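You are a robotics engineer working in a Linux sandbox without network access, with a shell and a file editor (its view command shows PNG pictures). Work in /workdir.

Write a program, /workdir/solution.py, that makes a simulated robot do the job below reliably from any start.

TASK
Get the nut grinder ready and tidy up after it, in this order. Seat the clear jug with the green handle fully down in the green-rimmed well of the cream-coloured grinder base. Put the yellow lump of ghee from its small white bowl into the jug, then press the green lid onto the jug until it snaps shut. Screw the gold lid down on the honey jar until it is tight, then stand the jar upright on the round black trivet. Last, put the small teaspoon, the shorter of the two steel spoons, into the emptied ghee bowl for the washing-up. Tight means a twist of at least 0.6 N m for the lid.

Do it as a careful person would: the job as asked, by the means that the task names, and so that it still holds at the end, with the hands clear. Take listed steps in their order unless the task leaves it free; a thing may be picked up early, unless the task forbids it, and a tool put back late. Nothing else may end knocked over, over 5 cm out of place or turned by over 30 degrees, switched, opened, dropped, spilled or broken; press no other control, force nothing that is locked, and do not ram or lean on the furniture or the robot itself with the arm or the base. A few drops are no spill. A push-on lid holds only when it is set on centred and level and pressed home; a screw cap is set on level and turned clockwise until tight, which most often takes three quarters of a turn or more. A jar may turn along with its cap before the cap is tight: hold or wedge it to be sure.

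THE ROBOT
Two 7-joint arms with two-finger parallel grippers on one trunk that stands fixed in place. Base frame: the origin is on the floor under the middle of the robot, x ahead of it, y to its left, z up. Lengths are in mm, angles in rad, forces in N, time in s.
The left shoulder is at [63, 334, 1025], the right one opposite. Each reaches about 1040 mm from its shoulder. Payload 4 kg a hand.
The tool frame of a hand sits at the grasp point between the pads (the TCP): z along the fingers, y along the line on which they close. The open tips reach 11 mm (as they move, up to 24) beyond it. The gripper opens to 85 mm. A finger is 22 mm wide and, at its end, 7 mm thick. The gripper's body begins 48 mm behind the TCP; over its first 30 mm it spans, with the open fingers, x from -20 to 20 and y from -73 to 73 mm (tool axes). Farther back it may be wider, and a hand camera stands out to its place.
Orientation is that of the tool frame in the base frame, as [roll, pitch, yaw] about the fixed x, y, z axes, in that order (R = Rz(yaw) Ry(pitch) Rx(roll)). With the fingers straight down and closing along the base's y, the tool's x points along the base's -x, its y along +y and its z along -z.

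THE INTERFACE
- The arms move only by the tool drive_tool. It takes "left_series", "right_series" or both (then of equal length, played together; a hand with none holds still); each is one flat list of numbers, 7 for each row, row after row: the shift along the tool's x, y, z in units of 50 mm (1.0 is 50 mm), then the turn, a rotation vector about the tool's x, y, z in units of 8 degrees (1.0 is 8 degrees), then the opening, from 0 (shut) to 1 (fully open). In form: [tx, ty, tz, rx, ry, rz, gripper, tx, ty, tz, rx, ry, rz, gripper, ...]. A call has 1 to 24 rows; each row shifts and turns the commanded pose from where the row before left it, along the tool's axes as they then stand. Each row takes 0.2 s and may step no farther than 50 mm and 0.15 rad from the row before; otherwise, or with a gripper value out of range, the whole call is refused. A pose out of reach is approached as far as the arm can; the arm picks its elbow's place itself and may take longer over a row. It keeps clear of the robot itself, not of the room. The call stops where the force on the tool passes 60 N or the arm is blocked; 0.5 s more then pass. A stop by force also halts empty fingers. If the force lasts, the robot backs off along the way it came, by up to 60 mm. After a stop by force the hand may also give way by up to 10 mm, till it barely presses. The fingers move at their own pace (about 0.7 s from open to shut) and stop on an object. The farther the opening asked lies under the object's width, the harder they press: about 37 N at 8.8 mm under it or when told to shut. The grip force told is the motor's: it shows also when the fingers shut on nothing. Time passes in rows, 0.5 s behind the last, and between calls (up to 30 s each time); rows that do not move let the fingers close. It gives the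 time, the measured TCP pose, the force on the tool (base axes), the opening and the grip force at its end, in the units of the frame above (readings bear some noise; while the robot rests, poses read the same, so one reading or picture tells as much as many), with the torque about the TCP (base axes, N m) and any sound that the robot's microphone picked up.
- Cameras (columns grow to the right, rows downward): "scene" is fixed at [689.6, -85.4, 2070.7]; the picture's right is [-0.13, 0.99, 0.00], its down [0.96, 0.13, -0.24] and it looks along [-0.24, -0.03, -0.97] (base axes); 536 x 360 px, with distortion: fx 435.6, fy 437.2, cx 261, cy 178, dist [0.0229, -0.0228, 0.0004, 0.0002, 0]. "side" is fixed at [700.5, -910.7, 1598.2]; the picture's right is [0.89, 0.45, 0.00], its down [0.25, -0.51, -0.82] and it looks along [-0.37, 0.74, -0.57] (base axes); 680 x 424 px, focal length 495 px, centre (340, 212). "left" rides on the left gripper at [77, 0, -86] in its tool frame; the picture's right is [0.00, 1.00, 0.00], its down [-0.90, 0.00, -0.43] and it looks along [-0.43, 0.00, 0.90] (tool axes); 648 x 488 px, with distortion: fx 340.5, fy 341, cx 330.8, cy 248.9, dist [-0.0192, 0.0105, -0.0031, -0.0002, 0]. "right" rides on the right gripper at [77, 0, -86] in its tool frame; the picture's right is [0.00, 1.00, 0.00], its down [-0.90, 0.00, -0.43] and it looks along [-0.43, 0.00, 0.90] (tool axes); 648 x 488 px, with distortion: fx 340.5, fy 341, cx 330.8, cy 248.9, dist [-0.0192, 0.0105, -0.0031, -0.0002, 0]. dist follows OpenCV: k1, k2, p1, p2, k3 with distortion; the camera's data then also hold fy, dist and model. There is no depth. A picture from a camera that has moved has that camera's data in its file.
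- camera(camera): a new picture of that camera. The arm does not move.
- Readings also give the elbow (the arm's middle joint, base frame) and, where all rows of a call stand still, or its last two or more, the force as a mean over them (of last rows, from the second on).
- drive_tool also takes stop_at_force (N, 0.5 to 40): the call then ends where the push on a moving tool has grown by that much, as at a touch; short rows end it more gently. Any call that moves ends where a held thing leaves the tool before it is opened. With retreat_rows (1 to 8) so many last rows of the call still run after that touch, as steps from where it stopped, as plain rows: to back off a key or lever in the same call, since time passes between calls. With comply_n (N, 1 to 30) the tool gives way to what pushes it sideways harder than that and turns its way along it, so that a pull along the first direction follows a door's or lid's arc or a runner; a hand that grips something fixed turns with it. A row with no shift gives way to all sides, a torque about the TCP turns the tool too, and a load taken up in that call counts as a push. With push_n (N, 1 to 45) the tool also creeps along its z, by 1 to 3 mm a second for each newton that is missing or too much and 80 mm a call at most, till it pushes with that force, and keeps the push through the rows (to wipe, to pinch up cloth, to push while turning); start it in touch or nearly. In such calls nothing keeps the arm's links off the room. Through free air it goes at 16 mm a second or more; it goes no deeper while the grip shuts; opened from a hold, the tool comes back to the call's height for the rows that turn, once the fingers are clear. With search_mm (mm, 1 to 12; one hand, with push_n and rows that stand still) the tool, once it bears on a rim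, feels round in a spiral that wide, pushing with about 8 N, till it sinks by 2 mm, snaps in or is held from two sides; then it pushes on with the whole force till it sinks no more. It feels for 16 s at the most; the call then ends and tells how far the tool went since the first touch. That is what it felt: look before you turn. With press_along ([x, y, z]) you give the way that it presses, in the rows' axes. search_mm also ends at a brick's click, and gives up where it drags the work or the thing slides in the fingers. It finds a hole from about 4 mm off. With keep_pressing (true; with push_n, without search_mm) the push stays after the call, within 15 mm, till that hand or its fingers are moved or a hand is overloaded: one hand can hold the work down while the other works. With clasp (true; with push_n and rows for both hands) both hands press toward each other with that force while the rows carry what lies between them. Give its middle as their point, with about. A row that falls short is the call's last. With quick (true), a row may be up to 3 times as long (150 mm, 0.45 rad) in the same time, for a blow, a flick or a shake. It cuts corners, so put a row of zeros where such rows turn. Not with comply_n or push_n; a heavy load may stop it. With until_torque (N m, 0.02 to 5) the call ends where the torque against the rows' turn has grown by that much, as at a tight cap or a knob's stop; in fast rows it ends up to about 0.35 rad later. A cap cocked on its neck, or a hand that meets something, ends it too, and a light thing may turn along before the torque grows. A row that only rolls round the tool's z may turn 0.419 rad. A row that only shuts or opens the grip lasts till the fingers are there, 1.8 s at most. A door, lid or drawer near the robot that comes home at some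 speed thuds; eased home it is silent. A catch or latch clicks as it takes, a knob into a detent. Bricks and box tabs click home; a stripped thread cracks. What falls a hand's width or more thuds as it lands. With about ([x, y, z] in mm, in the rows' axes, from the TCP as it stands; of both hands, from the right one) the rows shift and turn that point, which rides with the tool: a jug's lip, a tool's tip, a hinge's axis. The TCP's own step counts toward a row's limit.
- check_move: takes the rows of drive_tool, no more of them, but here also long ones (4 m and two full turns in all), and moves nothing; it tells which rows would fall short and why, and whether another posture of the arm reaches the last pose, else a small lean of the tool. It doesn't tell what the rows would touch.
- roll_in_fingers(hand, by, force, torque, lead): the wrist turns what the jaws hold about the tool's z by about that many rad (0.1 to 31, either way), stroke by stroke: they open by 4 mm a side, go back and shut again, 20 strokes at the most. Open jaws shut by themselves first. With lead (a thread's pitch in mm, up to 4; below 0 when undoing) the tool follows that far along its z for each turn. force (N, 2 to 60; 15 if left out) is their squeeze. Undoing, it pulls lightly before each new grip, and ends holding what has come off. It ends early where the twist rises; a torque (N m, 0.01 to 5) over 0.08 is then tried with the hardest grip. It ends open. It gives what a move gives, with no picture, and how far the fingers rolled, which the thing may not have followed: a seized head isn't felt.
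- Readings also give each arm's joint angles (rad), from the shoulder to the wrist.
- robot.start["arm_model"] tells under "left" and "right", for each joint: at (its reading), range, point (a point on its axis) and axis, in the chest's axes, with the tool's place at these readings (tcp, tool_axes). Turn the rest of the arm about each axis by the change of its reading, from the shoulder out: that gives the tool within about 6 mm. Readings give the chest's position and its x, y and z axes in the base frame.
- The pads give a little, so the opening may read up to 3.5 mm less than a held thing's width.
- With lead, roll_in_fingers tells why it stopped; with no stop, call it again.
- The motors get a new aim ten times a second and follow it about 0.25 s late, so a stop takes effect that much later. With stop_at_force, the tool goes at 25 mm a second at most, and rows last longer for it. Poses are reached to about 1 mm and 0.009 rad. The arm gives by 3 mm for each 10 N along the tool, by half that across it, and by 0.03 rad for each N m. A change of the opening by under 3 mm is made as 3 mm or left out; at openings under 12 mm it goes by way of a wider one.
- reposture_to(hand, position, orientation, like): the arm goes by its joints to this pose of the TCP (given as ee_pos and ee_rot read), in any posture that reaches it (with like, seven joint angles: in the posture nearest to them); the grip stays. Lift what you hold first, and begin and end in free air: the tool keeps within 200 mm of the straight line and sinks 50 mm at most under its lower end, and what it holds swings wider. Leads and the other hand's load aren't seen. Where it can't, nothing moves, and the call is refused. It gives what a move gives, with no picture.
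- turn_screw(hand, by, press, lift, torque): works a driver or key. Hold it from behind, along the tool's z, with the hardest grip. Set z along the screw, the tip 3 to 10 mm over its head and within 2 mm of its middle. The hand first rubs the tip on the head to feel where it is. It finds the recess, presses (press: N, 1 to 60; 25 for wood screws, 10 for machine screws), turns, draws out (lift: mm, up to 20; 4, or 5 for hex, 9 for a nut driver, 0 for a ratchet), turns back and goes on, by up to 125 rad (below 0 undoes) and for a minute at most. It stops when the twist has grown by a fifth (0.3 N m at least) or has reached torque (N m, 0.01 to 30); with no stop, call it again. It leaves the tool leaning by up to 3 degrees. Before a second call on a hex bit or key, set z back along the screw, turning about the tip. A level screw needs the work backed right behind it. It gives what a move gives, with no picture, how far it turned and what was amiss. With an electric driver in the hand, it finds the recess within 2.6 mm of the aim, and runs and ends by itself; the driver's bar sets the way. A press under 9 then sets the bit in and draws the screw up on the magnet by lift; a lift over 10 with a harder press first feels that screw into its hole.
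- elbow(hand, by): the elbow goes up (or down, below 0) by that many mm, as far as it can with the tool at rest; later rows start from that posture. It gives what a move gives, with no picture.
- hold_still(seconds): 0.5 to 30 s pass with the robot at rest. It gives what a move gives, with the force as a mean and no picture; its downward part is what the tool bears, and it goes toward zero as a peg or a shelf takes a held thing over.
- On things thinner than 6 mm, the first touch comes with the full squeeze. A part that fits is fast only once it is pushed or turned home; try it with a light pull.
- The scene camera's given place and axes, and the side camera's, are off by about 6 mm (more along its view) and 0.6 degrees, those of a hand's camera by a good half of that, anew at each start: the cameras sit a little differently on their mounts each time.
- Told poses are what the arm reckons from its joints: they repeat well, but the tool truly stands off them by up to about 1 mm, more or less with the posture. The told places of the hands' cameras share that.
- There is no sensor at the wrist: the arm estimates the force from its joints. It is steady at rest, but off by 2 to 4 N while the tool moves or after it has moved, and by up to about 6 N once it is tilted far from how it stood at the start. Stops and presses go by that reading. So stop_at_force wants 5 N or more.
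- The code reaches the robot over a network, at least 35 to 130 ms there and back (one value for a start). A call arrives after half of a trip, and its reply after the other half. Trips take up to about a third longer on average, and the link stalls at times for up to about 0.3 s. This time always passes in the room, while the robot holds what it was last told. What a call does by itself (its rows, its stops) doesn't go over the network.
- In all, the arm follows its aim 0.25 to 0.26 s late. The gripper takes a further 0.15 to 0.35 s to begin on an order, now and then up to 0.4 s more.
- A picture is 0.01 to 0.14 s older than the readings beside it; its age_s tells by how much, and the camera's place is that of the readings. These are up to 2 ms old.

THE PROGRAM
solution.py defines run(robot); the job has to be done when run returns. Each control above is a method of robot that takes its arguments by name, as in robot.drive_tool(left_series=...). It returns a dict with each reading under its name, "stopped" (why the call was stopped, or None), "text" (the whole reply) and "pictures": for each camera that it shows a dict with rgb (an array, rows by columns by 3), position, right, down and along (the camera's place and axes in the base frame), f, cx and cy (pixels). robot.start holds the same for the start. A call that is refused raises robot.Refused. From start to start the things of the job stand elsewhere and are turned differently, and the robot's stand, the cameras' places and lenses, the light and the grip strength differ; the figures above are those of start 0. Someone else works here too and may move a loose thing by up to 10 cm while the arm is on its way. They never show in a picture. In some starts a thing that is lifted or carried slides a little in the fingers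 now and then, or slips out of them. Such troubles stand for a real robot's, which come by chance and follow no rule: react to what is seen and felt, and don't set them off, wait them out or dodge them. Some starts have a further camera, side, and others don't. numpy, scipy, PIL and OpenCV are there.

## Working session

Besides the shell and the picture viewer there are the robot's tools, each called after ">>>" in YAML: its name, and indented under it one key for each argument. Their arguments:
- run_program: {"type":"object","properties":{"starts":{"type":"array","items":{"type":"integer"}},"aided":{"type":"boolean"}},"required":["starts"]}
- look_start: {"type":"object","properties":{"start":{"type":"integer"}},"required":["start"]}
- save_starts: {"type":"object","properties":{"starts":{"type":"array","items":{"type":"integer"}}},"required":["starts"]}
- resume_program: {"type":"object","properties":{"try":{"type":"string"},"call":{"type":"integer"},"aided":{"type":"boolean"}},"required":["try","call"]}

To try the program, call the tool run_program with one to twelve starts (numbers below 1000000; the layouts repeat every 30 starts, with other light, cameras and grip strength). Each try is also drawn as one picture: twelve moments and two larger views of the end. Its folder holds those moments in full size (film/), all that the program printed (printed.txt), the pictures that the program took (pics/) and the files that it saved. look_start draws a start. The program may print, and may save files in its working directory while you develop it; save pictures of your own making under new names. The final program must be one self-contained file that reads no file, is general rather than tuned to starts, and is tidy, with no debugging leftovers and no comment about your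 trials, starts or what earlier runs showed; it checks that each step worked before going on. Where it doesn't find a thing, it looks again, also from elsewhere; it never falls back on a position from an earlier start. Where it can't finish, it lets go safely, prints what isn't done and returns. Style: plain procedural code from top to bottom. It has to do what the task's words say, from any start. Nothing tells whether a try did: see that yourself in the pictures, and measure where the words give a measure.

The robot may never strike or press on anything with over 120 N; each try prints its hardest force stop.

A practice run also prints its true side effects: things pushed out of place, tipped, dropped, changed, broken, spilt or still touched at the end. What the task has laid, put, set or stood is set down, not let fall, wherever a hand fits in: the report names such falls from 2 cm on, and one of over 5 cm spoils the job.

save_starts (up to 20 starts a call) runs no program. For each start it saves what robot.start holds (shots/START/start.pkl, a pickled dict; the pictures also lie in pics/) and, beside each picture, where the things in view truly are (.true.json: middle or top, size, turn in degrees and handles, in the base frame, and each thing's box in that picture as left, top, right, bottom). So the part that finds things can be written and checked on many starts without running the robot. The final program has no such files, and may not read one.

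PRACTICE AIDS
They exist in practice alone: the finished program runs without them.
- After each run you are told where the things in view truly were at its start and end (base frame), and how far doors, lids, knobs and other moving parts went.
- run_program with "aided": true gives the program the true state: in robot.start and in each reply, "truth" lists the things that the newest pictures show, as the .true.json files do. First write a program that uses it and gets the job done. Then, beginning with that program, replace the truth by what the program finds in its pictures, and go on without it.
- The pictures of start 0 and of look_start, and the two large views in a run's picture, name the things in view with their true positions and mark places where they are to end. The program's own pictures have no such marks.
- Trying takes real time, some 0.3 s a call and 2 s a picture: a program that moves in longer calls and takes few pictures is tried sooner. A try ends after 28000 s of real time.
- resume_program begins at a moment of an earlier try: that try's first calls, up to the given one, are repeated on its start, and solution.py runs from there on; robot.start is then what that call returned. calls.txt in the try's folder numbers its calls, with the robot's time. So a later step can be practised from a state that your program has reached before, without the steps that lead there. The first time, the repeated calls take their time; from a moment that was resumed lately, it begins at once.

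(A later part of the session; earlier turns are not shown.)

View /workdir/m0.png

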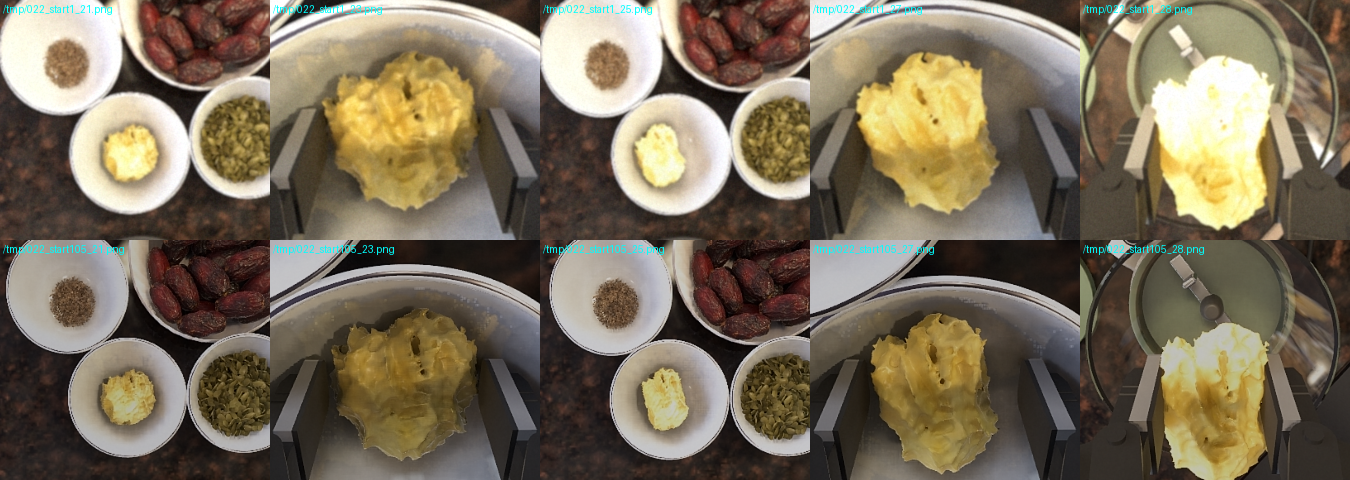

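```bash
cd /workdir && ls dev && wc -l dev/final.py && sed -n 1,420p dev/final.py
```

```text
aided.py
base.py
cache
cal0.pkl
cal2.py
cal3.py
cals.pkl
cals2.pkl
dat.py
data.py
dbg.sh
e1.py
e2.py
e3.py
e4.py
e5.py
e6.py
e7.py
ed.py
ed1.py
final.py
final_v1.py
g1.py
g10.py
g11.py
g12.py
g13.py
g2.py
g3.py
g4.py
g5.py
g6.py
g7.py
g8.py
g9.py
goldheld.pkl
h1.py
h2.py
h3.py
h4.py
h5.py
h6.py
meas.py
mk.py
seats.pkl
shim.py
vis.py
vis0.py
x1.py
1195 dev/final.py
"""Gets the nut grinder ready and tidies up after it.

Lengths are in mm and angles in degrees unless said otherwise. Things are found with the hand cameras, by fitting
their known outlines and colours to the pictures. Each step first looks whether its work is done and acts only if it
is not, so running a step again both checks and mends it.
"""
import cv2
import numpy as np
from numpy.linalg import norm
from scipy.optimize import least_squares
from scipy.spatial.transform import Rotation

TABLE = 900.0                       # height of the counter
HIGH = TABLE + 265                  # a hand travels over everything at this height
JAR_CARRY = TABLE + 86              # the hand carries the jar at this height
EYE = TABLE + 380                   # a hand camera looks down from this height
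COUNTER = (np.array([560.0, 0.0]), np.array([330.0, 660.0]))    # middle and half size of the part that is searched
SHOULDER = {"left": np.array([60.0, 330.0, 1025.0]), "right": np.array([60.0, -330.0, 1025.0])}
PARKED = {"left": np.array([350.0, 460.0, 1200.0]), "right": np.array([350.0, -460.0, 1200.0])}
OTHER = {"left": "right", "right": "left"}
CAMERA = np.array([77.0, 0.0, -86.0])                           # in the tool's frame
DOWNWARD = np.diag([1.0, -1.0, -1.0])
UP = np.array([0.0, 0.0, 1.0])
TIGHT = 0.9                         # N m: the twist asked for, and a margin for the reading

# The feet of things that stand on others, as heights over the counter.
IN_WELL, ON_JUG, ON_JAR, ON_TRIVET = 74, 175, 87, 18

# rings: (height, radius) of round edges. patches: (height, inner radius, outer radius, colour, weight).
# feet: the heights at which the thing may stand. sure: the least score for a view from straight above.
# close: the least score and the greatest offset for a half hidden view from close by.
THINGS = {
    "well": dict(rings=[(87, 66.7), (87, 61.3)],
                 patches=[(87, 0, 14, "green", 0.5), (87, 45, 64, "green", 0.5), (87, 71, 76, "green", -0.5)],
                 feet=[0], sure=1.4),
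    "jug": dict(rings=[(110, 62.5), (110, 59.8)], patches=[],
                feet=[0, IN_WELL, IN_WELL + 7, IN_WELL + 14], sure=0.68, close=(0.15, 6)),
    "ghee": dict(rings=[], patches=[(28, 0, 19, "yellow", 0.6), (28, 0, 28, "yellow", 0.6), (28, 36, 46, "yellow", -1)],
                 feet=[0], sure=0.5, close=(0.4, 12)),
    "green lid": dict(rings=[(11.5, 66.6), (34, 16.7)], patches=[(11, 35, 63, "green", 0.7), (35, 0, 13, "green", -0.7)],
                      feet=[0, ON_JUG, ON_JUG + 5, ON_JUG + 10], sure=0.95, close=(0.7, 4)),
    "gold lid": dict(rings=[(13, 28.8), (13, 13.8)], patches=[(13, 18, 28, "gold", 0.7), (13, 35, 42, "gold", -0.7)],
                     feet=[0, ON_TRIVET, ON_JAR, ON_JAR + ON_TRIVET], sure=0.95, close=(0.6, 3.5)),
    "jar": dict(rings=[(96, 25.5), (96, 23.5), (60, 35.5)], patches=[(55, 0, 18, "red", 0.25), (55, 42, 52, "red", -0.25)],
                feet=[0]),
    "honey": dict(rings=[(85, 21.7)], patches=[(85, 0, 21, "red", 0.7), (85, 23, 27, "red", -0.7)],
                  feet=[0], sure=0.9, close=(0.7, 4)),
    "trivet": dict(rings=[(17, 79.6), (17, 71.6)], patches=[(17, 73, 78, "grey", 0.3)], feet=[0], sure=0.75),
    "bowl": dict(rings=[(49.5, 58.2)], patches=[(49, 46, 55, "white", 0.3), (15, 0, 20, "white", 0.7)], feet=[0], sure=1.4),
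    "teaspoon": dict(feet=[0], sure=0.95, close=(0.5, 5)),
}
# Half the teaspoon's width along its length, from the end of its handle to its tip.
SPOON = np.array([[-69.5, -68, -64, -50, -20, 0, 20, 24, 27, 32, 38, 46, 54, 61, 67, 70],
                  [0, 3, 4.5, 4.5, 3.5, 2.7, 2.4, 3.2, 8, 11.7, 13.7, 14.6, 13.3, 10.5, 6, 0]]).T
LONG_SPOON = 1.35                   # the other spoon's size, as a multiple of the teaspoon's

S = {}                              # the robot, its latest readings and all that has been found out


class Setback(Exception):
    """Something was not as it should be, and the step has to begin again."""


class Slipped(Setback):
    """The fingers no longer feel what they held."""


# ------------------------------------------------------------------------------------------------------- geometry

def rotvec(v):
    return Rotation.from_rotvec(np.asarray(v, float)).as_matrix()


def about_z(degrees):
    return rotvec(np.radians(degrees) * UP)


def turn_between(R0, R1):
    return Rotation.from_matrix(R1 @ R0.T).as_rotvec()


def wrap(degrees):
    return (degrees + 180.0) % 360.0 - 180.0


def unit(degrees):
    return np.stack([np.cos(np.radians(degrees)), np.sin(np.radians(degrees))], -1)


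def angle(v):
    return np.degrees(np.arctan2(v[1], v[0]))


def at(xy, z):
    xy = np.asarray(xy, float)[..., :2]
    return np.concatenate([xy, np.full(xy.shape[:-1] + (1,), z, float)], -1)


def grid(centre, half, step):
    nx, ny = np.round(np.broadcast_to(half, 2) / step)
    return centre + step * np.stack(np.meshgrid(np.arange(-nx, nx + 1), np.arange(-ny, ny + 1), indexing="ij"), -1)


# ------------------------------------------------------------------------------------------------------- pictures

def above(x, limit, soft):
    return np.clip((x - limit) / soft + 0.5, 0.0, 1.0)


def blur(image, sigma):
    return cv2.GaussianBlur(image, (0, 0), sigma)


def hues(rgb):
    """How far each pixel leans to green, and how far from blue to red, whatever its brightness."""
    r, g, b = cv2.split(blur(rgb, 1.0) + 4)
    return np.log(g * g / (r * b)), np.log(r / b)


def colour_maps(rgb):
    """For each colour that tells things apart, how much of it each pixel has, from 0 to 1."""
    r, g, b = cv2.split(blur(rgb, 1.0) + 4)
    tint, warmth = hues(rgb)
    yellow = above(tint, 0.29, 0.08) * above(tint - 0.47 * warmth, 0, 0.08) * above(r - b, 62, 20)
    burnt_out = above(np.minimum(r, g), 248, 8) * above(blur(yellow, 9), 0.12, 0.08)
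    return {"yellow": np.maximum(yellow, burnt_out),
            "green": above(tint, 0.22, 0.08) * above(-warmth, -0.52, 0.12) * above(g, 55, 20),
            "gold": above(tint, 0.3, 0.15) * above(warmth, 0.7, 0.2) * above(g, 55, 30),
            "white": above(-abs(tint - 0.05), -0.17, 0.08) * above(-warmth, -0.42, 0.15) * above(g, 95, 40),
            "grey": above(-abs(tint), -0.12, 0.08) * above(-warmth, -0.3, 0.15) * above(-g, -150, 60),
            "steel": above(-abs(tint), -0.17, 0.1) * above(-warmth, -0.36, 0.2) * above(b, 62, 40),
            "red": above(-tint, 0.2, 0.2),
            "streaked": above(abs(np.log(g / blur(g, 3))), 0.07, 0.02)}


def make_view(picture, tool, opening, seat):
    """A hand camera's picture as layers, with NaN where the fingers hide the room, and the camera's data."""
    u, _, vt = np.linalg.svd(np.array([picture["right"], picture["down"], picture["along"]], float))
    view = reseated({"told": (np.array(picture["position"], float), u @ vt), "tool": tool,
                     "f": np.array([picture["f"], picture.get("fy", picture["f"])], float),
                     "c": np.array([picture["cx"], picture["cy"]], float),
                     "dist": np.array(picture.get("dist", np.zeros(5)), float)}, seat)
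    rgb = view["rgb"] = np.asarray(picture["rgb"], np.float32)
    sight = rays(view, np.stack(np.meshgrid(np.arange(rgb.shape[1]), np.arange(rgb.shape[0])), -1)) @ tool[1]
    eye = (view["at"] - tool[0]) @ tool[1]
    hidden = np.zeros(rgb.shape[:2], bool)
    for x in (13, -13):
        _, y, z = np.moveaxis(eye + sight * ((x - eye[0]) / np.minimum(sight[..., :1], -1e-3)), -1, 0)
        out = abs(y) - opening / 2
        hidden |= (z < 27 - opening / 7) & (out > -2.5) & (out < 15 + 1.5 * np.maximum(10 - z, 0))
    hidden |= z < -32
    for name, layer in {"log": np.log(rgb + 12), **colour_maps(rgb)}.items():
        view[name] = layer.astype(np.float32)
        view[name][hidden] = np.nan
    return view


def reseated(view, seat):
    """The view with its camera shifted and turned by the error of its mount."""
    position, axes = view["told"]
    return {**view, "at": position + seat[:3] @ axes, "axes": rotvec(seat[3:]) @ axes}


def distort(n, d):
    x, y = n[..., 0], n[..., 1]
    r2 = np.minimum(x * x + y * y, 2.5)
    k = 1 + r2 * (d[0] + r2 * (d[1] + r2 * d[4]))
    return np.stack([x * k + 2 * d[2] * x * y + d[3] * (r2 + 2 * x * x),
                     y * k + d[2] * (r2 + 2 * y * y) + 2 * d[3] * x * y], -1)


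def project(view, points):
    q = (points - view["at"]) @ view["axes"].T
    return distort(np.clip(q[..., :2] / np.maximum(q[..., 2:], 1e-3), -5, 5), view["dist"]) * view["f"] + view["c"]


def rays(view, pixels):
    n = seen = (pixels - view["c"]) / view["f"]
    for _ in range(3):
        n = n + seen - distort(n, view["dist"])
    return at(n, 1.0) @ view["axes"]


def on_plane(view, sight, point, normal):
    return view["at"] + sight * ((point - view["at"]) @ normal / (sight @ normal))[..., None]


def sample(view, layer, points):
    """A layer of the view at a 2-D array of points in the room; NaN where they are not seen."""
    pixels = project(view, points).astype(np.float32)
    return cv2.remap(view[layer], pixels[..., 0], pixels[..., 1], cv2.INTER_LINEAR, borderValue=(np.nan,) * 4)


def area_of(view, layer, centre, radius, height):
    """How many square mm of a level disc have a colour."""
    cells = grid(centre, radius, 1.0)
    return np.nansum(sample(view, layer, at(cells, TABLE + height))[norm(cells - centre, axis=-1) < radius])


def peak(score):
    """Row and column of the best score, to a fraction of a cell."""
    i, j = np.unravel_index(score[1:-1, 1:-1].argmax(), np.array(score.shape) - 2)
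    near = score[i:i + 3, j:j + 3]
    slope = np.array([near[2, 1] - near[0, 1], near[1, 2] - near[1, 0]]) / 2
    bow = 2 * near[1, 1] - np.array([near[2, 1] + near[0, 1], near[1, 2] + near[1, 0]])
    return np.array([i, j]) + 1 + np.clip(slope / np.maximum(bow, 1e-9), -1, 1)


def stone_matches(views, centre, reach):
    """Rows of two views' numbers and the pixels at which they show the same spot of the stone counter."""
    points = at(grid(centre, 330, 1.0), TABLE)
    stone = []
    for view in views:
        tone = sample(view, "log", points)
        dark = cv2.blur((tone.max(-1) < np.log(160)).astype(np.float32), (49, 49)) > 0.995
        brown = cv2.blur(np.nan_to_num(tone[..., 0] - tone[..., 2]), (37, 37)) > 0.08
        red = np.nan_to_num(tone[..., 0], nan=4.0)
        stone.append((blur(red, 1.2) - blur(red, 6), dark & brown))
    found = []
    wide = 18 + reach
    for a, (first, bare_a) in enumerate(stone):
        for b, (second, bare_b) in enumerate(stone[:a]):
            for i, j in 40 + 24 * np.argwhere((bare_a & bare_b)[40:-40:24, 40:-40:24]):
                score = cv2.matchTemplate(second[i - wide:i + wide + 1, j - wide:j + wide + 1],
                                          first[i - 18:i + 19, j - 18:j + 19], cv2.TM_CCOEFF_NORMED)
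                if score[1:-1, 1:-1].max() >= max(0.7, score.max()):
                    there = points[i, j] + at(peak(score) - reach, 0)
                    found.append([a, b, *project(views[a], points[i, j]), *project(views[b], there)])
    return np.array(found).reshape(-1, 6)


def seat_misfit(seat, views, pairs, spread):
    gap = np.zeros((len(pairs), 3))
    for k, view in enumerate(reseated(view, seat) for view in views):
        first, second = pairs[:, 0] == k, pairs[:, 1] == k
        gap[first] += on_plane(view, rays(view, pairs[first, 2:4]), TABLE * UP, UP)
        gap[second] -= on_plane(view, rays(view, pairs[second, 4:6]), TABLE * UP, UP)
    return np.concatenate([gap[:, :2].ravel(), 0.7 * seat / spread])


def find_seat(views, centre):
    """The error of a hand camera's mount: the one with which its views agree about the counter."""
    spread = np.array([2.5, 2.5, 3.5, 0.005, 0.005, 0.005])
    seat = np.zeros(6)
    for reach in (18, 4):
        pairs = stone_matches([reseated(view, seat) for view in views], centre, reach)
        seat = least_squares(seat_misfit, seat, args=(views, pairs, spread), loss="soft_l1", f_scale=0.7,
                             x_scale=spread).x
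    return seat


# ------------------------------------------------------------------------------------------------- finding things

def edge_layers(image, faint):
    """Cosine and sine of twice the direction across the edges, fading where they are faint, and a layer of ones."""
    down, right = (cv2.Sobel(image, -1, *order) / 8 for order in ((0, 1), (1, 0)))
    strength = (down ** 2 + right ** 2).sum(-1) + faint ** 2
    return np.dstack([(down ** 2 - right ** 2).sum(-1), 2 * (down * right).sum(-1), strength]) / strength[..., None]


def edge_field(views, points, step):
    """The edge layers at a level grid of points, summed over the views."""
    total = 0
    for view in views:
        pixels_per_step = step * view["f"][0] / norm(points - view["at"], axis=-1)
        total += np.nan_to_num(edge_layers(sample(view, "log", points), 0.1 * np.minimum(pixels_per_step, 1.0)))
    return total.astype(np.float32)


def colour_field(views, points, colour):
    """A colour at the points, summed over the views, and the count of views that see each."""
    values = np.array([sample(view, colour, points) for view in views])
    return np.dstack([np.nansum(values, 0), np.isfinite(values).sum(0)]).astype(np.float32)


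def gather(field, kernels):
    """Mean of a field under its kernels. Its last layer counts the views; what is little seen counts little."""
    sums = [cv2.filter2D(field[..., k], -1, kernel.astype(np.float32), borderType=cv2.BORDER_CONSTANT)
            for k, kernel in enumerate(kernels)]
    return sum(sums[:-1]) / np.maximum(sums[-1], 0.35 * sums[-1] + 0.45 * kernels[-1].sum())


def round_score(views, name, cells, step, foot):
    """How well a round thing fits the views, for each cell as its middle."""
    rings = THINGS[name]["rings"]
    score = 0
    for height in sorted({h for h, _ in rings}):
        radii = [r for h, r in rings if h == height]
        offset = grid(np.zeros(2), max(radii) + 2 * step, step)
        band = sum(np.maximum(1 - abs(norm(offset, axis=-1) - r) / step, 0) for r in radii)
        twice = 2 * np.arctan2(offset[..., 1], offset[..., 0])
        field = edge_field(views, at(cells, TABLE + foot + height), step)
        score += gather(field, [band * np.cos(twice), band * np.sin(twice), band]) * len(radii) / len(rings)
    for height, inner, outer, colour, weight in THINGS[name]["patches"]:
        radius = norm(grid(np.zeros(2), outer, step), axis=-1)
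        band = (radius >= inner) & (radius <= outer)
        score += weight * gather(colour_field(views, at(cells, TABLE + foot + height), colour), [band, band])
    return score


def handle_of(views, centre, foot):
    """Direction of the jug's green handle, and how plainly it shows."""
    points = at(centre + unit(np.arange(360))[:, None] * np.arange(68, 92, 2)[:, None], TABLE + foot + 93)
    green, seen = colour_field(views, points, "green").sum(1).T
    bar = sum(np.roll(green / np.maximum(seen, 6), k) for k in range(-3, 4)) / 7
    score = bar - np.maximum(np.roll(bar, 12), np.roll(bar, -12))
    return float(score.argmax()), score.max()


def spoon_kernels(turn, step, size):
    """Kernels for a spoon with its head along turn: three for its outline, and two for its contrast."""
    outline = size * np.concatenate([SPOON, SPOON[-2:0:-1] * [1, -1]]) @ np.array([unit(turn), unit(turn + 90)])
    n = int(80 * size / step)
    body = cv2.fillPoly(np.zeros((6 * n + 3, 6 * n + 3), np.uint8),
                        [np.round(3 * outline[:, ::-1] / step + 3 * n + 1).astype(np.int32)], 1)
    depth = cv2.distanceTransform(body, cv2.DIST_L2, 5) - cv2.distanceTransform(1 - body, cv2.DIST_L2, 5)
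    depth = blur(depth, 2)[1::3, 1::3] * step / 3
    twice = 2 * np.arctan2(*np.gradient(depth)[::-1])
    edge = np.maximum(1 - abs(depth) / step, 0)
    inside, beside = (part / part.sum() for part in (depth > 0.5, abs(depth + 6) < 2.5))
    lone_edge = edge - 0.7 * edge.sum() * beside
    return [lone_edge * np.cos(twice), lone_edge * np.sin(twice), edge], [inside - beside, inside]


def spoon_score(views, cells, step, turns, size=1.0):
    """How well a spoon fits the views, for each cell as its middle, and with which of the turns."""
    points = at(cells, TABLE + 11 * size)
    edges, steel = edge_field(views, points, step), colour_field(views, points, "steel")
    best, best_turn = np.full(cells.shape[:2], -9.0), np.zeros(cells.shape[:2])
    for turn in turns:
        outline, contrast = spoon_kernels(turn, step, size)
        score = gather(edges, outline) + 0.6 * gather(steel, contrast)
        best_turn[score > best] = turn
        best = np.maximum(best, score)
    return best, best_turn


def refine(views, guess, half):
    """The fit of a thing within a few mm of a guess. A fit holds name, xy, foot, turn and score."""
    name, foot, turn = guess["name"], guess["foot"], guess["turn"]
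    cells = grid(guess["xy"], half + 84, 0.7)
    inner = (slice(120, -120),) * 2
    if name == "teaspoon":
        score, turns = (layer[inner] for layer in spoon_score(views, cells, 0.7, turn + np.arange(-3, 4)))
        turn = turns.flat[score.argmax()]
    else:
        score = round_score(views, name, cells, 0.7, foot)[inner]
    xy, score = cells[inner][0, 0] + 0.7 * peak(score), score.max()
    if name == "jug":
        turn, plain = handle_of(views, xy, foot)
        score += 0.5 * plain
    return {"name": name, "xy": xy, "foot": foot, "turn": turn, "score": score}


def is_lookalike(views, fit):
    """Whether a fit of the ghee is in truth the gold lid, or one of the teaspoon the long spoon."""
    if fit["name"] == "ghee":
        return refine(views, {**fit, "name": "gold lid"}, 8)["score"] > 1.1
    if fit["name"] == "teaspoon":
        longer, _ = spoon_score(views, grid(fit["xy"], 135, 1.0), 1.0, fit["turn"] + np.arange(-4, 5, 2), LONG_SPOON)
        return longer[110:-110, 110:-110].max() > fit["score"]
    return False


def best_fit(views, name, centre, half):
    """The best fit of a thing within half of centre along x and y."""
    step = 1.5 if name == "teaspoon" else 2.0
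    cells = grid(centre, half + 84, step)
    guesses = []
    for foot in THINGS[name]["feet"]:
        if name == "teaspoon":
            score, turns = spoon_score(views, cells, step, np.arange(0, 360, 4))
        else:
            score, turns = round_score(views, name, cells, step, foot), np.zeros(cells.shape[:2])
        score[(abs(cells - centre) > half).any(-1)] = -9
        tops = np.flatnonzero(score == cv2.dilate(score, np.ones((15, 15))))
        for k in tops[np.argsort(-score.flat[tops])[:25]]:
            xy = cells.reshape(-1, 2)[k]
            handle = 0.5 * handle_of(views, xy, foot)[1] if name == "jug" else 0
            guesses.append({"name": name, "xy": xy, "foot": foot, "turn": turns.flat[k], "score": score.flat[k] + handle})
    fits = [refine(views, guess, 5) for guess in sorted(guesses, key=lambda guess: -guess["score"])[:4]]
    for fit in sorted(fits, key=lambda fit: -fit["score"]):
        if not is_lookalike(views, fit):
            return fit
    return {**fits[0], "xy": np.array(centre), "score": 0.0}


def held_jug(view, foot, axes):
    """The middle of the held jug's foot and its axes in the tool's frame, from those that it was taken with.

    It may have slid along the fingers or turned about their closing line since.
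    """
    view = {**view, "edges": edge_layers(blur(view["log"], 1.0), 0.12)}
    rings = [(h, r, unit(np.linspace(0, 360, int(30 + 1.5 * r), endpoint=False)))
             for h, r in THINGS["jug"]["rings"] + [(28, 6), (3, 56.5)]]
    points = foot + np.concatenate([at(r * spokes, h) for h, r, spokes in rings]) @ axes.T
    along = np.concatenate([at(spokes[:, ::-1] * [-1, 1], 0) for _, _, spokes in rings]) @ axes.T
    p, R = view["tool"]
    best = np.zeros(4)
    for spans in ([4, 1, 16, 15], [1.5, 1, 2, 3], [0.5, 0.5, 0.6, 1]):
        steps = [span * np.linspace(-1, 1, n) for span, n in zip(spans, (7, 3, 21, 21))]
        tries = best + np.stack(np.meshgrid(*steps), -1).reshape(-1, 4)
        turns = (R @ rotvec(np.radians(tries[:, 3:]) * [0, 1, 0])).transpose(0, 2, 1)
        places = p + (tries[:, :3] @ R.T)[:, None] + points @ turns
        tangent = project(view, places + 0.2 * along @ turns) - project(view, places)
        twice = 2 * np.arctan2(-tangent[..., 1], tangent[..., 0])
        edges = sample(view, "edges", places)
        match = edges[..., 0] * np.cos(twice) + edges[..., 1] * np.sin(twice)
        seen = np.isfinite(match).sum(1)
        score = np.nansum(match, 1) / np.maximum(seen, seen.mean() + 1)
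        best = tries[score.argmax()]
    if score.max() < 0.28:
        raise Setback("the jug does not sit in the fingers as it should")
    tilt = rotvec([0, np.radians(best[3]), 0])
    return best[:3] + tilt @ foot, tilt @ axes


def outline_misfit(change, view, sight, foot, axes, rings):
    up = rotvec([*change[3:], 0]) @ axes[:, 2]
    middles = [(foot + change[:3] + height * up, radius) for height, radius in rings]
```

```bash
cd /workdir && sed -n 420,830p dev/final.py
```

```text
    middles = [(foot + change[:3] + height * up, radius) for height, radius in rings]
    return np.min([norm(on_plane(view, sight, middle, up) - middle, axis=1) - radius for middle, radius in middles], 0)


def fit_outline(view, sight, foot, axes, rings, scale):
    """The foot and axes of a round thing whose outline lies on lines of sight, and how many of those agree."""
    fit = least_squares(outline_misfit, np.zeros(5), args=(view, sight, foot, axes, rings), loss="cauchy",
                        f_scale=scale, x_scale=[1, 1, 1, 0.02, 0.02])
    return foot + fit.x[:3], rotvec([*fit.x[3:], 0]) @ axes, (abs(fit.fun) < 1).sum()


def held_green_lid(view, foot, axes):
    """The middle of the held green lid's foot and its axes in the tool's frame, from those that it was taken with."""
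    height, radius = rim = THINGS["green lid"]["rings"][0]
    p, R = view["tool"]
    foot, axes = p + R @ foot, R @ axes
    rows = np.arange(180)
    for reach in (18, 6, 3):
        spokes = at(unit(2.0 * rows), 0)[:, None] @ axes.T
        points = foot + height * axes[:, 2] + spokes * np.arange(radius - reach, radius + reach, 0.25)[:, None]
        tone = cv2.GaussianBlur(np.exp(sample(view, "log", points)), (7, 3), 1.2)
        slope = np.nan_to_num(norm(np.gradient(tone, axis=1), axis=-1))
        edge = slope.argmax(1)
        good = (sample(view, "green", points - 2.5 * spokes)[rows, edge] > 0.5) & (slope[rows, edge] > 2)
        if good.sum() < 40:
            raise Setback("the green lid does not sit in the fingers as it should")
        foot, axes, _ = fit_outline(view, points[rows, edge][good] - view["at"], foot, axes, [rim], reach / 10)
    return R.T @ (foot - p), R.T @ axes


def held_gold_lid(view, foot, axes):
    """The middle of the held gold lid's foot and its axes in the tool's frame, from those that it was taken with."""
    tint, warmth = hues(view["rgb"])
    outlines, _ = cv2.findContours(((tint > 0.33) & (warmth > 0.55)).astype(np.uint8), cv2.RETR_EXTERNAL,
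                                   cv2.CHAIN_APPROX_NONE)
    p, R = view["tool"]
    foot, axes, agreeing = p + R @ foot, R @ axes, 0
    for scale in (3, 0.4) if outlines else ():
        sight = rays(view, max(outlines, key=cv2.contourArea)[:, 0])
        foot, axes, agreeing = fit_outline(view, sight, foot, axes, [(0, 29), (10, 29.1), (13, 28.3)], scale)
    if agreeing < 200 or norm(foot - p) > 40:
        raise Setback("the gold lid does not sit in the fingers as it should")
    return R.T @ (foot - p), R.T @ axes


# --------------------------------------------------------------------------------------------------------- moving

def note(reply):
    """Keeps the readings and the sounds of a reply."""
    S.update({key: value for key, value in reply.items() if key.startswith(("left_", "right_"))})
    S["heard"] += "".join(line for line in reply.get("text", "").splitlines() if line.startswith("heard"))
    return reply


def pose(hand):
    return np.array(S[hand + "_ee_pos"], float), Rotation.from_euler("xyz", S[hand + "_ee_rot"]).as_matrix()


def outward(hand, p):
    return angle(p[:2] - SHOULDER[hand][:2])


def orient(heading, lean=(0.0, 0.0)):
    """The tool's axes with its camera toward heading, and its fingers swung from straight down by the vector lean."""
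    return rotvec(np.radians([lean[1], -lean[0], 0.0])) @ about_z(heading) @ DOWNWARD


def heading_and_lean(R):
    level = norm(R[:2, 2])
    lean = np.degrees(np.arctan2(level, -R[2, 2])) * R[:2, 2] / max(level, 1e-9)
    return angle(orient(0, lean).T @ R[:, 0] * [1, -1, -1]), lean


def wrist_of(p, R):
    return p - 309.5 * R[:, 2]


def reaches(hand, p, R):
    return norm(wrist_of(p, R) - SHOULDER[hand]) < 715


def within_reach(hand, p, R):
    """The tool's axes, leaning outward as far as the arm needs it to get to p."""
    heading, lean = heading_and_lean(R)
    for extra in range(60):
        R = orient(heading, lean + extra * unit(outward(hand, p)))
        if reaches(hand, p, R):
            break
    return R


def rows_to(hand, p1, R1, step, turn):
    """Rows from the commanded pose to another, turning the way round that the wrist allows."""
    p0, R0 = p, R = S["aim"][hand]
    (heading0, lean0), (heading1, lean1) = heading_and_lean(R0), heading_and_lean(R1)
    out0, out1 = outward(hand, p0), outward(hand, p1)
    swing = wrap(heading1 - out1) - wrap(heading0 - out0) + wrap(out1 - out0)
    count = max(1, int(np.ceil(max(norm(p1 - p0) / step, (abs(swing) + norm(lean1 - lean0)) / turn))))
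    rows = []
    for share in np.arange(1, count + 1) / count:
        q, Q = p0 + share * (p1 - p0), orient(heading0 + share * swing, lean0 + share * (lean1 - lean0))
        rows.append([*(R.T @ (q - p) / 50), *(R.T @ turn_between(R, Q) / np.radians(8)), S["opening"][hand] / 85])
        p, R = q, Q
    return rows


def drive(hand, rows, **options):
    for first in range(0, len(rows), 24):
        series = [float(x) for row in rows[first:first + 24] for x in row]
        reply = note(S["robot"].drive_tool(**{hand + "_series": series}, **options))
        if reply["stopped"]:
            S["aim"] = {each: pose(each) for each in SHOULDER}
            break
    return reply


def move(hand, p, R=None, step=45.0, turn=8.05, touch=None):
    """Moves the tool to a pose. With touch (N) it ends at a contact, and tells whether there was one."""
    p0, R0 = S["aim"][hand]
    R = R0 if R is None else R
    force = np.array(S[hand + "_force"])
    reply = drive(hand, rows_to(hand, p, R, step, turn), **({"stop_at_force": touch} if touch else {}))
    p1, R1 = pose(hand)
    stopped = reply["stopped"]
    if stopped and touch and "row's line" in stopped:
        way = (p - p0) / norm(p - p0)
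        S["aim"][hand] = (p0 + way * ((p1 - p0) @ way), R)
        return True
    if stopped:
        raise (Slipped if "left the tool" in stopped else Setback)(stopped)
    gap, twist = norm(p1 - p), turn_between(R, R1)
    if "out of reach" in reply["text"] and (gap > 8 or norm(twist) > 0.1):
        S["aim"][hand] = (p1, R1)
        raise Setback(f"the {hand} arm fell short")
    # In free air the readings keep the reckoning of the commanded pose from drifting.
    if norm(p - p0) > 40 and (gap > 2.5 or norm(twist) > 0.02):
        S["aim"][hand] = (p1, R1)
        if gap > 40 or norm(S[hand + "_force"] - force) > 15:
            raise Setback(f"the {hand} hand met something")
        return move(hand, p, R, step, turn, touch)
    trust = 0.25 if gap < 2 and norm(S[hand + "_force"]) < 3 else 0.0
    S["aim"][hand] = (p + trust * (p1 - p), rotvec(trust * twist) @ R)
    return False


def shift(hand, by, **options):
    return move(hand, S["aim"][hand][0] + by, **options)


def grip(hand, opening):
    S["opening"][hand] = opening
    drive(hand, [[0, 0, 0, 0, 0, 0, opening / 85]])


def rise(hand, z=HIGH, step=45.0):
    p, R = S["aim"][hand]
    if p[2] < z - 3:
        move(hand, at(p, z), within_reach(hand, at(p, z), R), step)


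def travel(hand, p, R, z=HIGH, step=45.0):
    """Goes up to the height z, across, and warily down to a pose."""
    if norm((p - S["aim"][hand][0])[:2]) > 12:
        rise(hand, z, step)
        if p[2] < z - 3:
            move(hand, at(p, z), within_reach(hand, at(p, z), R), step)
    if move(hand, p, R, 20, touch=12):
        raise Setback(f"something is in the way of the {hand} hand")


def side_heading(xy):
    """The heading at which the left hand holds a thing from the side with its arm well bent."""
    far = norm(xy[:2] - SHOULDER["left"][:2])
    return outward("left", xy) - np.degrees(np.arccos(np.clip((far ** 2 + 291 ** 2 - 305 ** 2) / (2 * far * 291), -1, 1)))


def from_side(heading):
    return orient(heading, 70 * unit(heading))


def is_sideways(hand):
    return S[hand + "_joint angles"][5] < 0


def take_posture(hand, R, sideways=False):
    """Turns the parked hand by the arm's joints, with the elbow up and the wrist bent to work downward or sideways."""
    p = PARKED[hand]
    out = np.radians(outward(hand, wrist_of(p, R)))
    first = out if hand == "right" else -out
    like = [first, 0.1, 0, 1.3, 0, 1.7, 0]
    if sideways:
        like = [first, 0.5, 0, 2.2, out - np.radians(heading_and_lean(R)[0]), -1.4, 0]
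    note(S["robot"].reposture_to(hand=hand, position=p.tolist(), like=[float(x) for x in like],
                                 orientation=Rotation.from_matrix(R).as_euler("xyz").tolist()))
    S["aim"][hand] = (p, R)
    if norm(pose(hand)[0] - p) > 3:
        S["aim"][hand] = pose(hand)
        raise Setback(f"the {hand} arm did not get into its posture")


def park(hand):
    """Takes the hand out to its side, and leaves the arm in its plain posture."""
    p = PARKED[hand]
    R = orient(outward(hand, p))
    rise(hand)
    if norm(S["aim"][hand][0] - p) > 5:
        move(hand, p, from_side(side_heading(p)) if is_sideways(hand) else R)
    if is_sideways(hand) or abs(S[hand + "_joint angles"][2]) > 0.6:
        take_posture(hand, R)


# -------------------------------------------------------------------------------------------------------- looking

def take_view(hand):
    picture = note(S["robot"].camera(camera=hand))["pictures"][hand]
    return make_view(picture, pose(hand), S[hand + "_grip_width"], S["seat"].get(hand, np.zeros(6)))


def view_from(hand, xy, R):
    rise(hand)
    if hand not in S["taken"]:
        S["opening"][hand] = 85
    move(hand, at(xy, EYE) - R @ CAMERA, R)
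    return take_view(hand)


def look(hand, xy, spin=0.0, lean=None):
    """A view from straight above a place, or from as near to that as the arm reaches."""
    out = outward(hand, xy)
    if lean is None:
        lean = np.clip((norm(xy - SHOULDER[hand][:2]) - 240) / 7, 0, 12 if hand in S["taken"] else 20)
    for back in range(0, 300, 3):
        eye, R = xy - back * unit(out), orient(out + spin, (lean + back / 6) * unit(out))
        if reaches(hand, at(eye, EYE) - R @ CAMERA, R):
            break
    return view_from(hand, eye, R)


def survey():
    """Looks over the whole counter with both hands. The first time, it also finds how their cameras sit."""
    S["survey"] = []
    for hand, side in (("right", -1), ("left", 1)):
        park(OTHER[hand])
        views = [look(hand, np.array([x, side * y]), side * spin, lean) for x, y, spin, lean in
                 [(480, 420, 0, 15), (640, 290, 0, 20), (540, 210, 75, 12),
                  (540, 30, 0, 30), (420, 60, 0, 15), (430, 230, -75, 12)]]
        if hand not in S["seat"]:
            S["seat"][hand] = find_seat(views, np.array([520.0, side * 200.0]))
        S["survey"] += [reseated(view, S["seat"][hand]) for view in views]


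def search(name):
    """Notes where the latest survey shows a thing. Bowls are alike, so the ghee's is sought only near its place."""
    region = (S["place"]["bowl"], 110) if name == "bowl" else COUNTER
    S["place"][name] = best_fit(S["survey"], "jar" if name == "honey" else name, *region)["xy"]


def follow(hand, name):
    """The fit of a thing at or near its last place as seen from straight above, with that view; or None."""
    xy = S["place"][name]
    for _ in range(3):
        view = look(hand, xy)
        fit = best_fit([view], name, xy, 110)
        if norm(fit["xy"] - xy) < 15:
            if fit["score"] < THINGS[name]["sure"]:
                return None
            S["place"][name] = fit["xy"]
            return {**fit, "view": view}
        xy = fit["xy"]
    return None


def locate(hand, name):
    """The fit of a thing, for which the whole counter is looked over again if it is not near its last place."""
    if name not in S["place"]:
        search(name)
    park(OTHER[hand])
    fit = follow(hand, name)
    if fit is None:
        survey()
        search(name)
        park(OTHER[hand])
        fit = follow(hand, name)
    if fit is None:
        raise Setback(f"the {name} is not to be seen")
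    return fit


def confirm(hand, fit):
    """Makes sure that a thing is still where it was found."""
    least, offset = THINGS[fit["name"]]["close"]
    now = refine([take_view(hand)], fit, 7)
    if now["score"] < least or norm(now["xy"] - fit["xy"]) > offset:
        raise Setback(f"the {fit['name']} is no longer where it was")


def watch(hand, name, heading):
    """The place of a thing over which the other hand stands, checked by a slanted look along heading."""
    xy = S["place"][name]
    view = view_from(hand, xy - 190 * unit(heading), orient(heading, 35 * unit(heading)))
    if refine([view], {"name": name, "xy": xy, "foot": 0, "turn": 0}, 4)["score"] < 0.6 * THINGS[name]["sure"]:
        fit = best_fit([view], name, xy, 110)
        if fit["score"] > 0.7 * THINGS[name]["sure"]:
            S["place"][name] = fit["xy"]
    return S["place"][name]


# ------------------------------------------------------------------------------------------------------- handling

def clearance(p, R, opening):
    """How far the hand keeps from the tall things that are known."""
    parts = [(x, side * y, z) for side in (1, -1) for x, y, z in
             [(11, opening / 2 + 13, 10), (-11, opening / 2 + 13, 10), (20, opening / 2 + 34, -40),
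              (-20, opening / 2 + 34, -40), (-55, 16, -83), (96, 14, -84), (82, 45, -137)]]
    body = 46 * unit(np.arange(0, 360, 45))
    points = p + np.concatenate([parts, at(body, -80), at(body, -170)]) @ R.T
    return min(np.maximum(norm(points[:, :2] - xy, axis=1) - radius, points[:, 2] - TABLE - top).min()
               for xy, radius, top in S["tall"].values())


def best_grasp(options, opening):
    """Of options (cost, p, R, ...), the cheapest that keeps clear of tall things and has not been barred before."""
    costs = []
    for cost, p, R, *_ in options:
        barred = sum(norm(p - q) < 25 and norm(turn_between(R, Q)) < 0.3 for q, Q in S["barred"])
        costs.append(cost + 20 * max(0, 12 - clearance(p, R, opening)) + 200 * barred)
    return options[int(np.argmin(costs))][1:]


def upright_grasp(hand, p, opening):
    """The tool's axes for taking a round thing at p from above."""
    options = [(abs(spin), p, within_reach(hand, p + 55 * UP, orient(outward(hand, p) + spin)))
               for spin in range(-135, 136, 15)]
    return best_grasp(options, opening)[1]


def reach_down(hand, fit, p, R, opening, slack):
    """Lowers the open fingers round a thing. They may touch down up to slack before the pose."""
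    S["opening"][hand] = opening
    travel(hand, p + 55 * UP, R)
    confirm(hand, fit)
    if move(hand, p, step=5, touch=6):
        if pose(hand)[0][2] > p[2] + slack:
            S["barred"].append((p, R))
            raise Setback(f"something bars the way to the {fit['name']}")
        shift(hand, UP)
    confirm(hand, fit)


def remember_grasp(hand, carry):
    """Notes how to put back what the hand is about to take: the pose, the opening and the height to carry it at."""
    S["taken"][hand] = (*S["aim"][hand], S["opening"][hand], carry)


def take(hand, fit, width, carry=HIGH):
    """Shuts the fingers on a thing of a known width. Gives the middle of its foot and its axes in the tool's frame."""
    remember_grasp(hand, carry)
    grip(hand, 0)
    if not width[0] < S[hand + "_grip_width"] < width[1]:
        raise Setback(f"the fingers missed the {fit['name']}")
    p, R = pose(hand)
    return R.T @ (at(fit["xy"], TABLE + fit["foot"]) - p), R.T


def release(hand, opening):
    S["taken"].pop(hand, None)
    grip(hand, opening)


def withdraw(hand):
    """Backs the hand out along its fingers, having let go of what it is not meant to carry."""
    if hand not in S["taken"] and S[hand + "_finger_force"] > 1:
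        grip(hand, min(S[hand + "_grip_width"] + 12, 85))
    p, R = S["aim"][hand]
    if p[2] < HIGH - 30:
        p = p - 60 * R[:, 2]
        move(hand, p, within_reach(hand, p, R), step=20)


def levelled(R, axes):
    """The tool's axes turned the least way that makes a held thing stand upright."""
    up = R @ axes[:, 2]
    return rotvec(np.cross(up, UP)) @ R


def lower_into(hand, held, grasp, xy, floor, rim, hop, touch):
    """Sets a held thing's foot down at the height floor. If it lands on the rim, it tries by hops to each side.

    Before each try, held tells from a picture how the thing sits in the fingers.
    """
    for offset in [(0, 0), *hop * unit(np.arange(0, 360, 60)), *2 * hop * unit(np.arange(15, 360, 45))]:
        foot, axes = held(take_view(hand), *grasp)
        R = levelled(S["aim"][hand][1], axes)
        p = at(xy + offset, TABLE + floor) - R @ foot
        move(hand, p + (rim + 8) * UP, R, step=10)
        if not move(hand, p - 12 * UP, step=2, touch=touch):
            raise Setback("there is nothing underneath to set it on")
        if pose(hand)[0][2] < p[2] + 0.55 * rim:
            return
        move(hand, p + (rim + 8) * UP, step=10)
    raise Setback("it does not go in")


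def put_back(hand):
    """Sets down what a hand holds where it was taken from."""
    if hand in S["taken"] and S[hand + "_finger_force"] > 1 and S[hand + "_grip_width"] > 1.2:
        p, R, opening, carry = S["taken"][hand]
        if norm(pose(hand)[0] - p) > 4:
            travel(hand, p + 20 * UP, R, carry, step=20)
            move(hand, p - 14 * UP, step=2, touch=5)
        grip(hand, opening)
```

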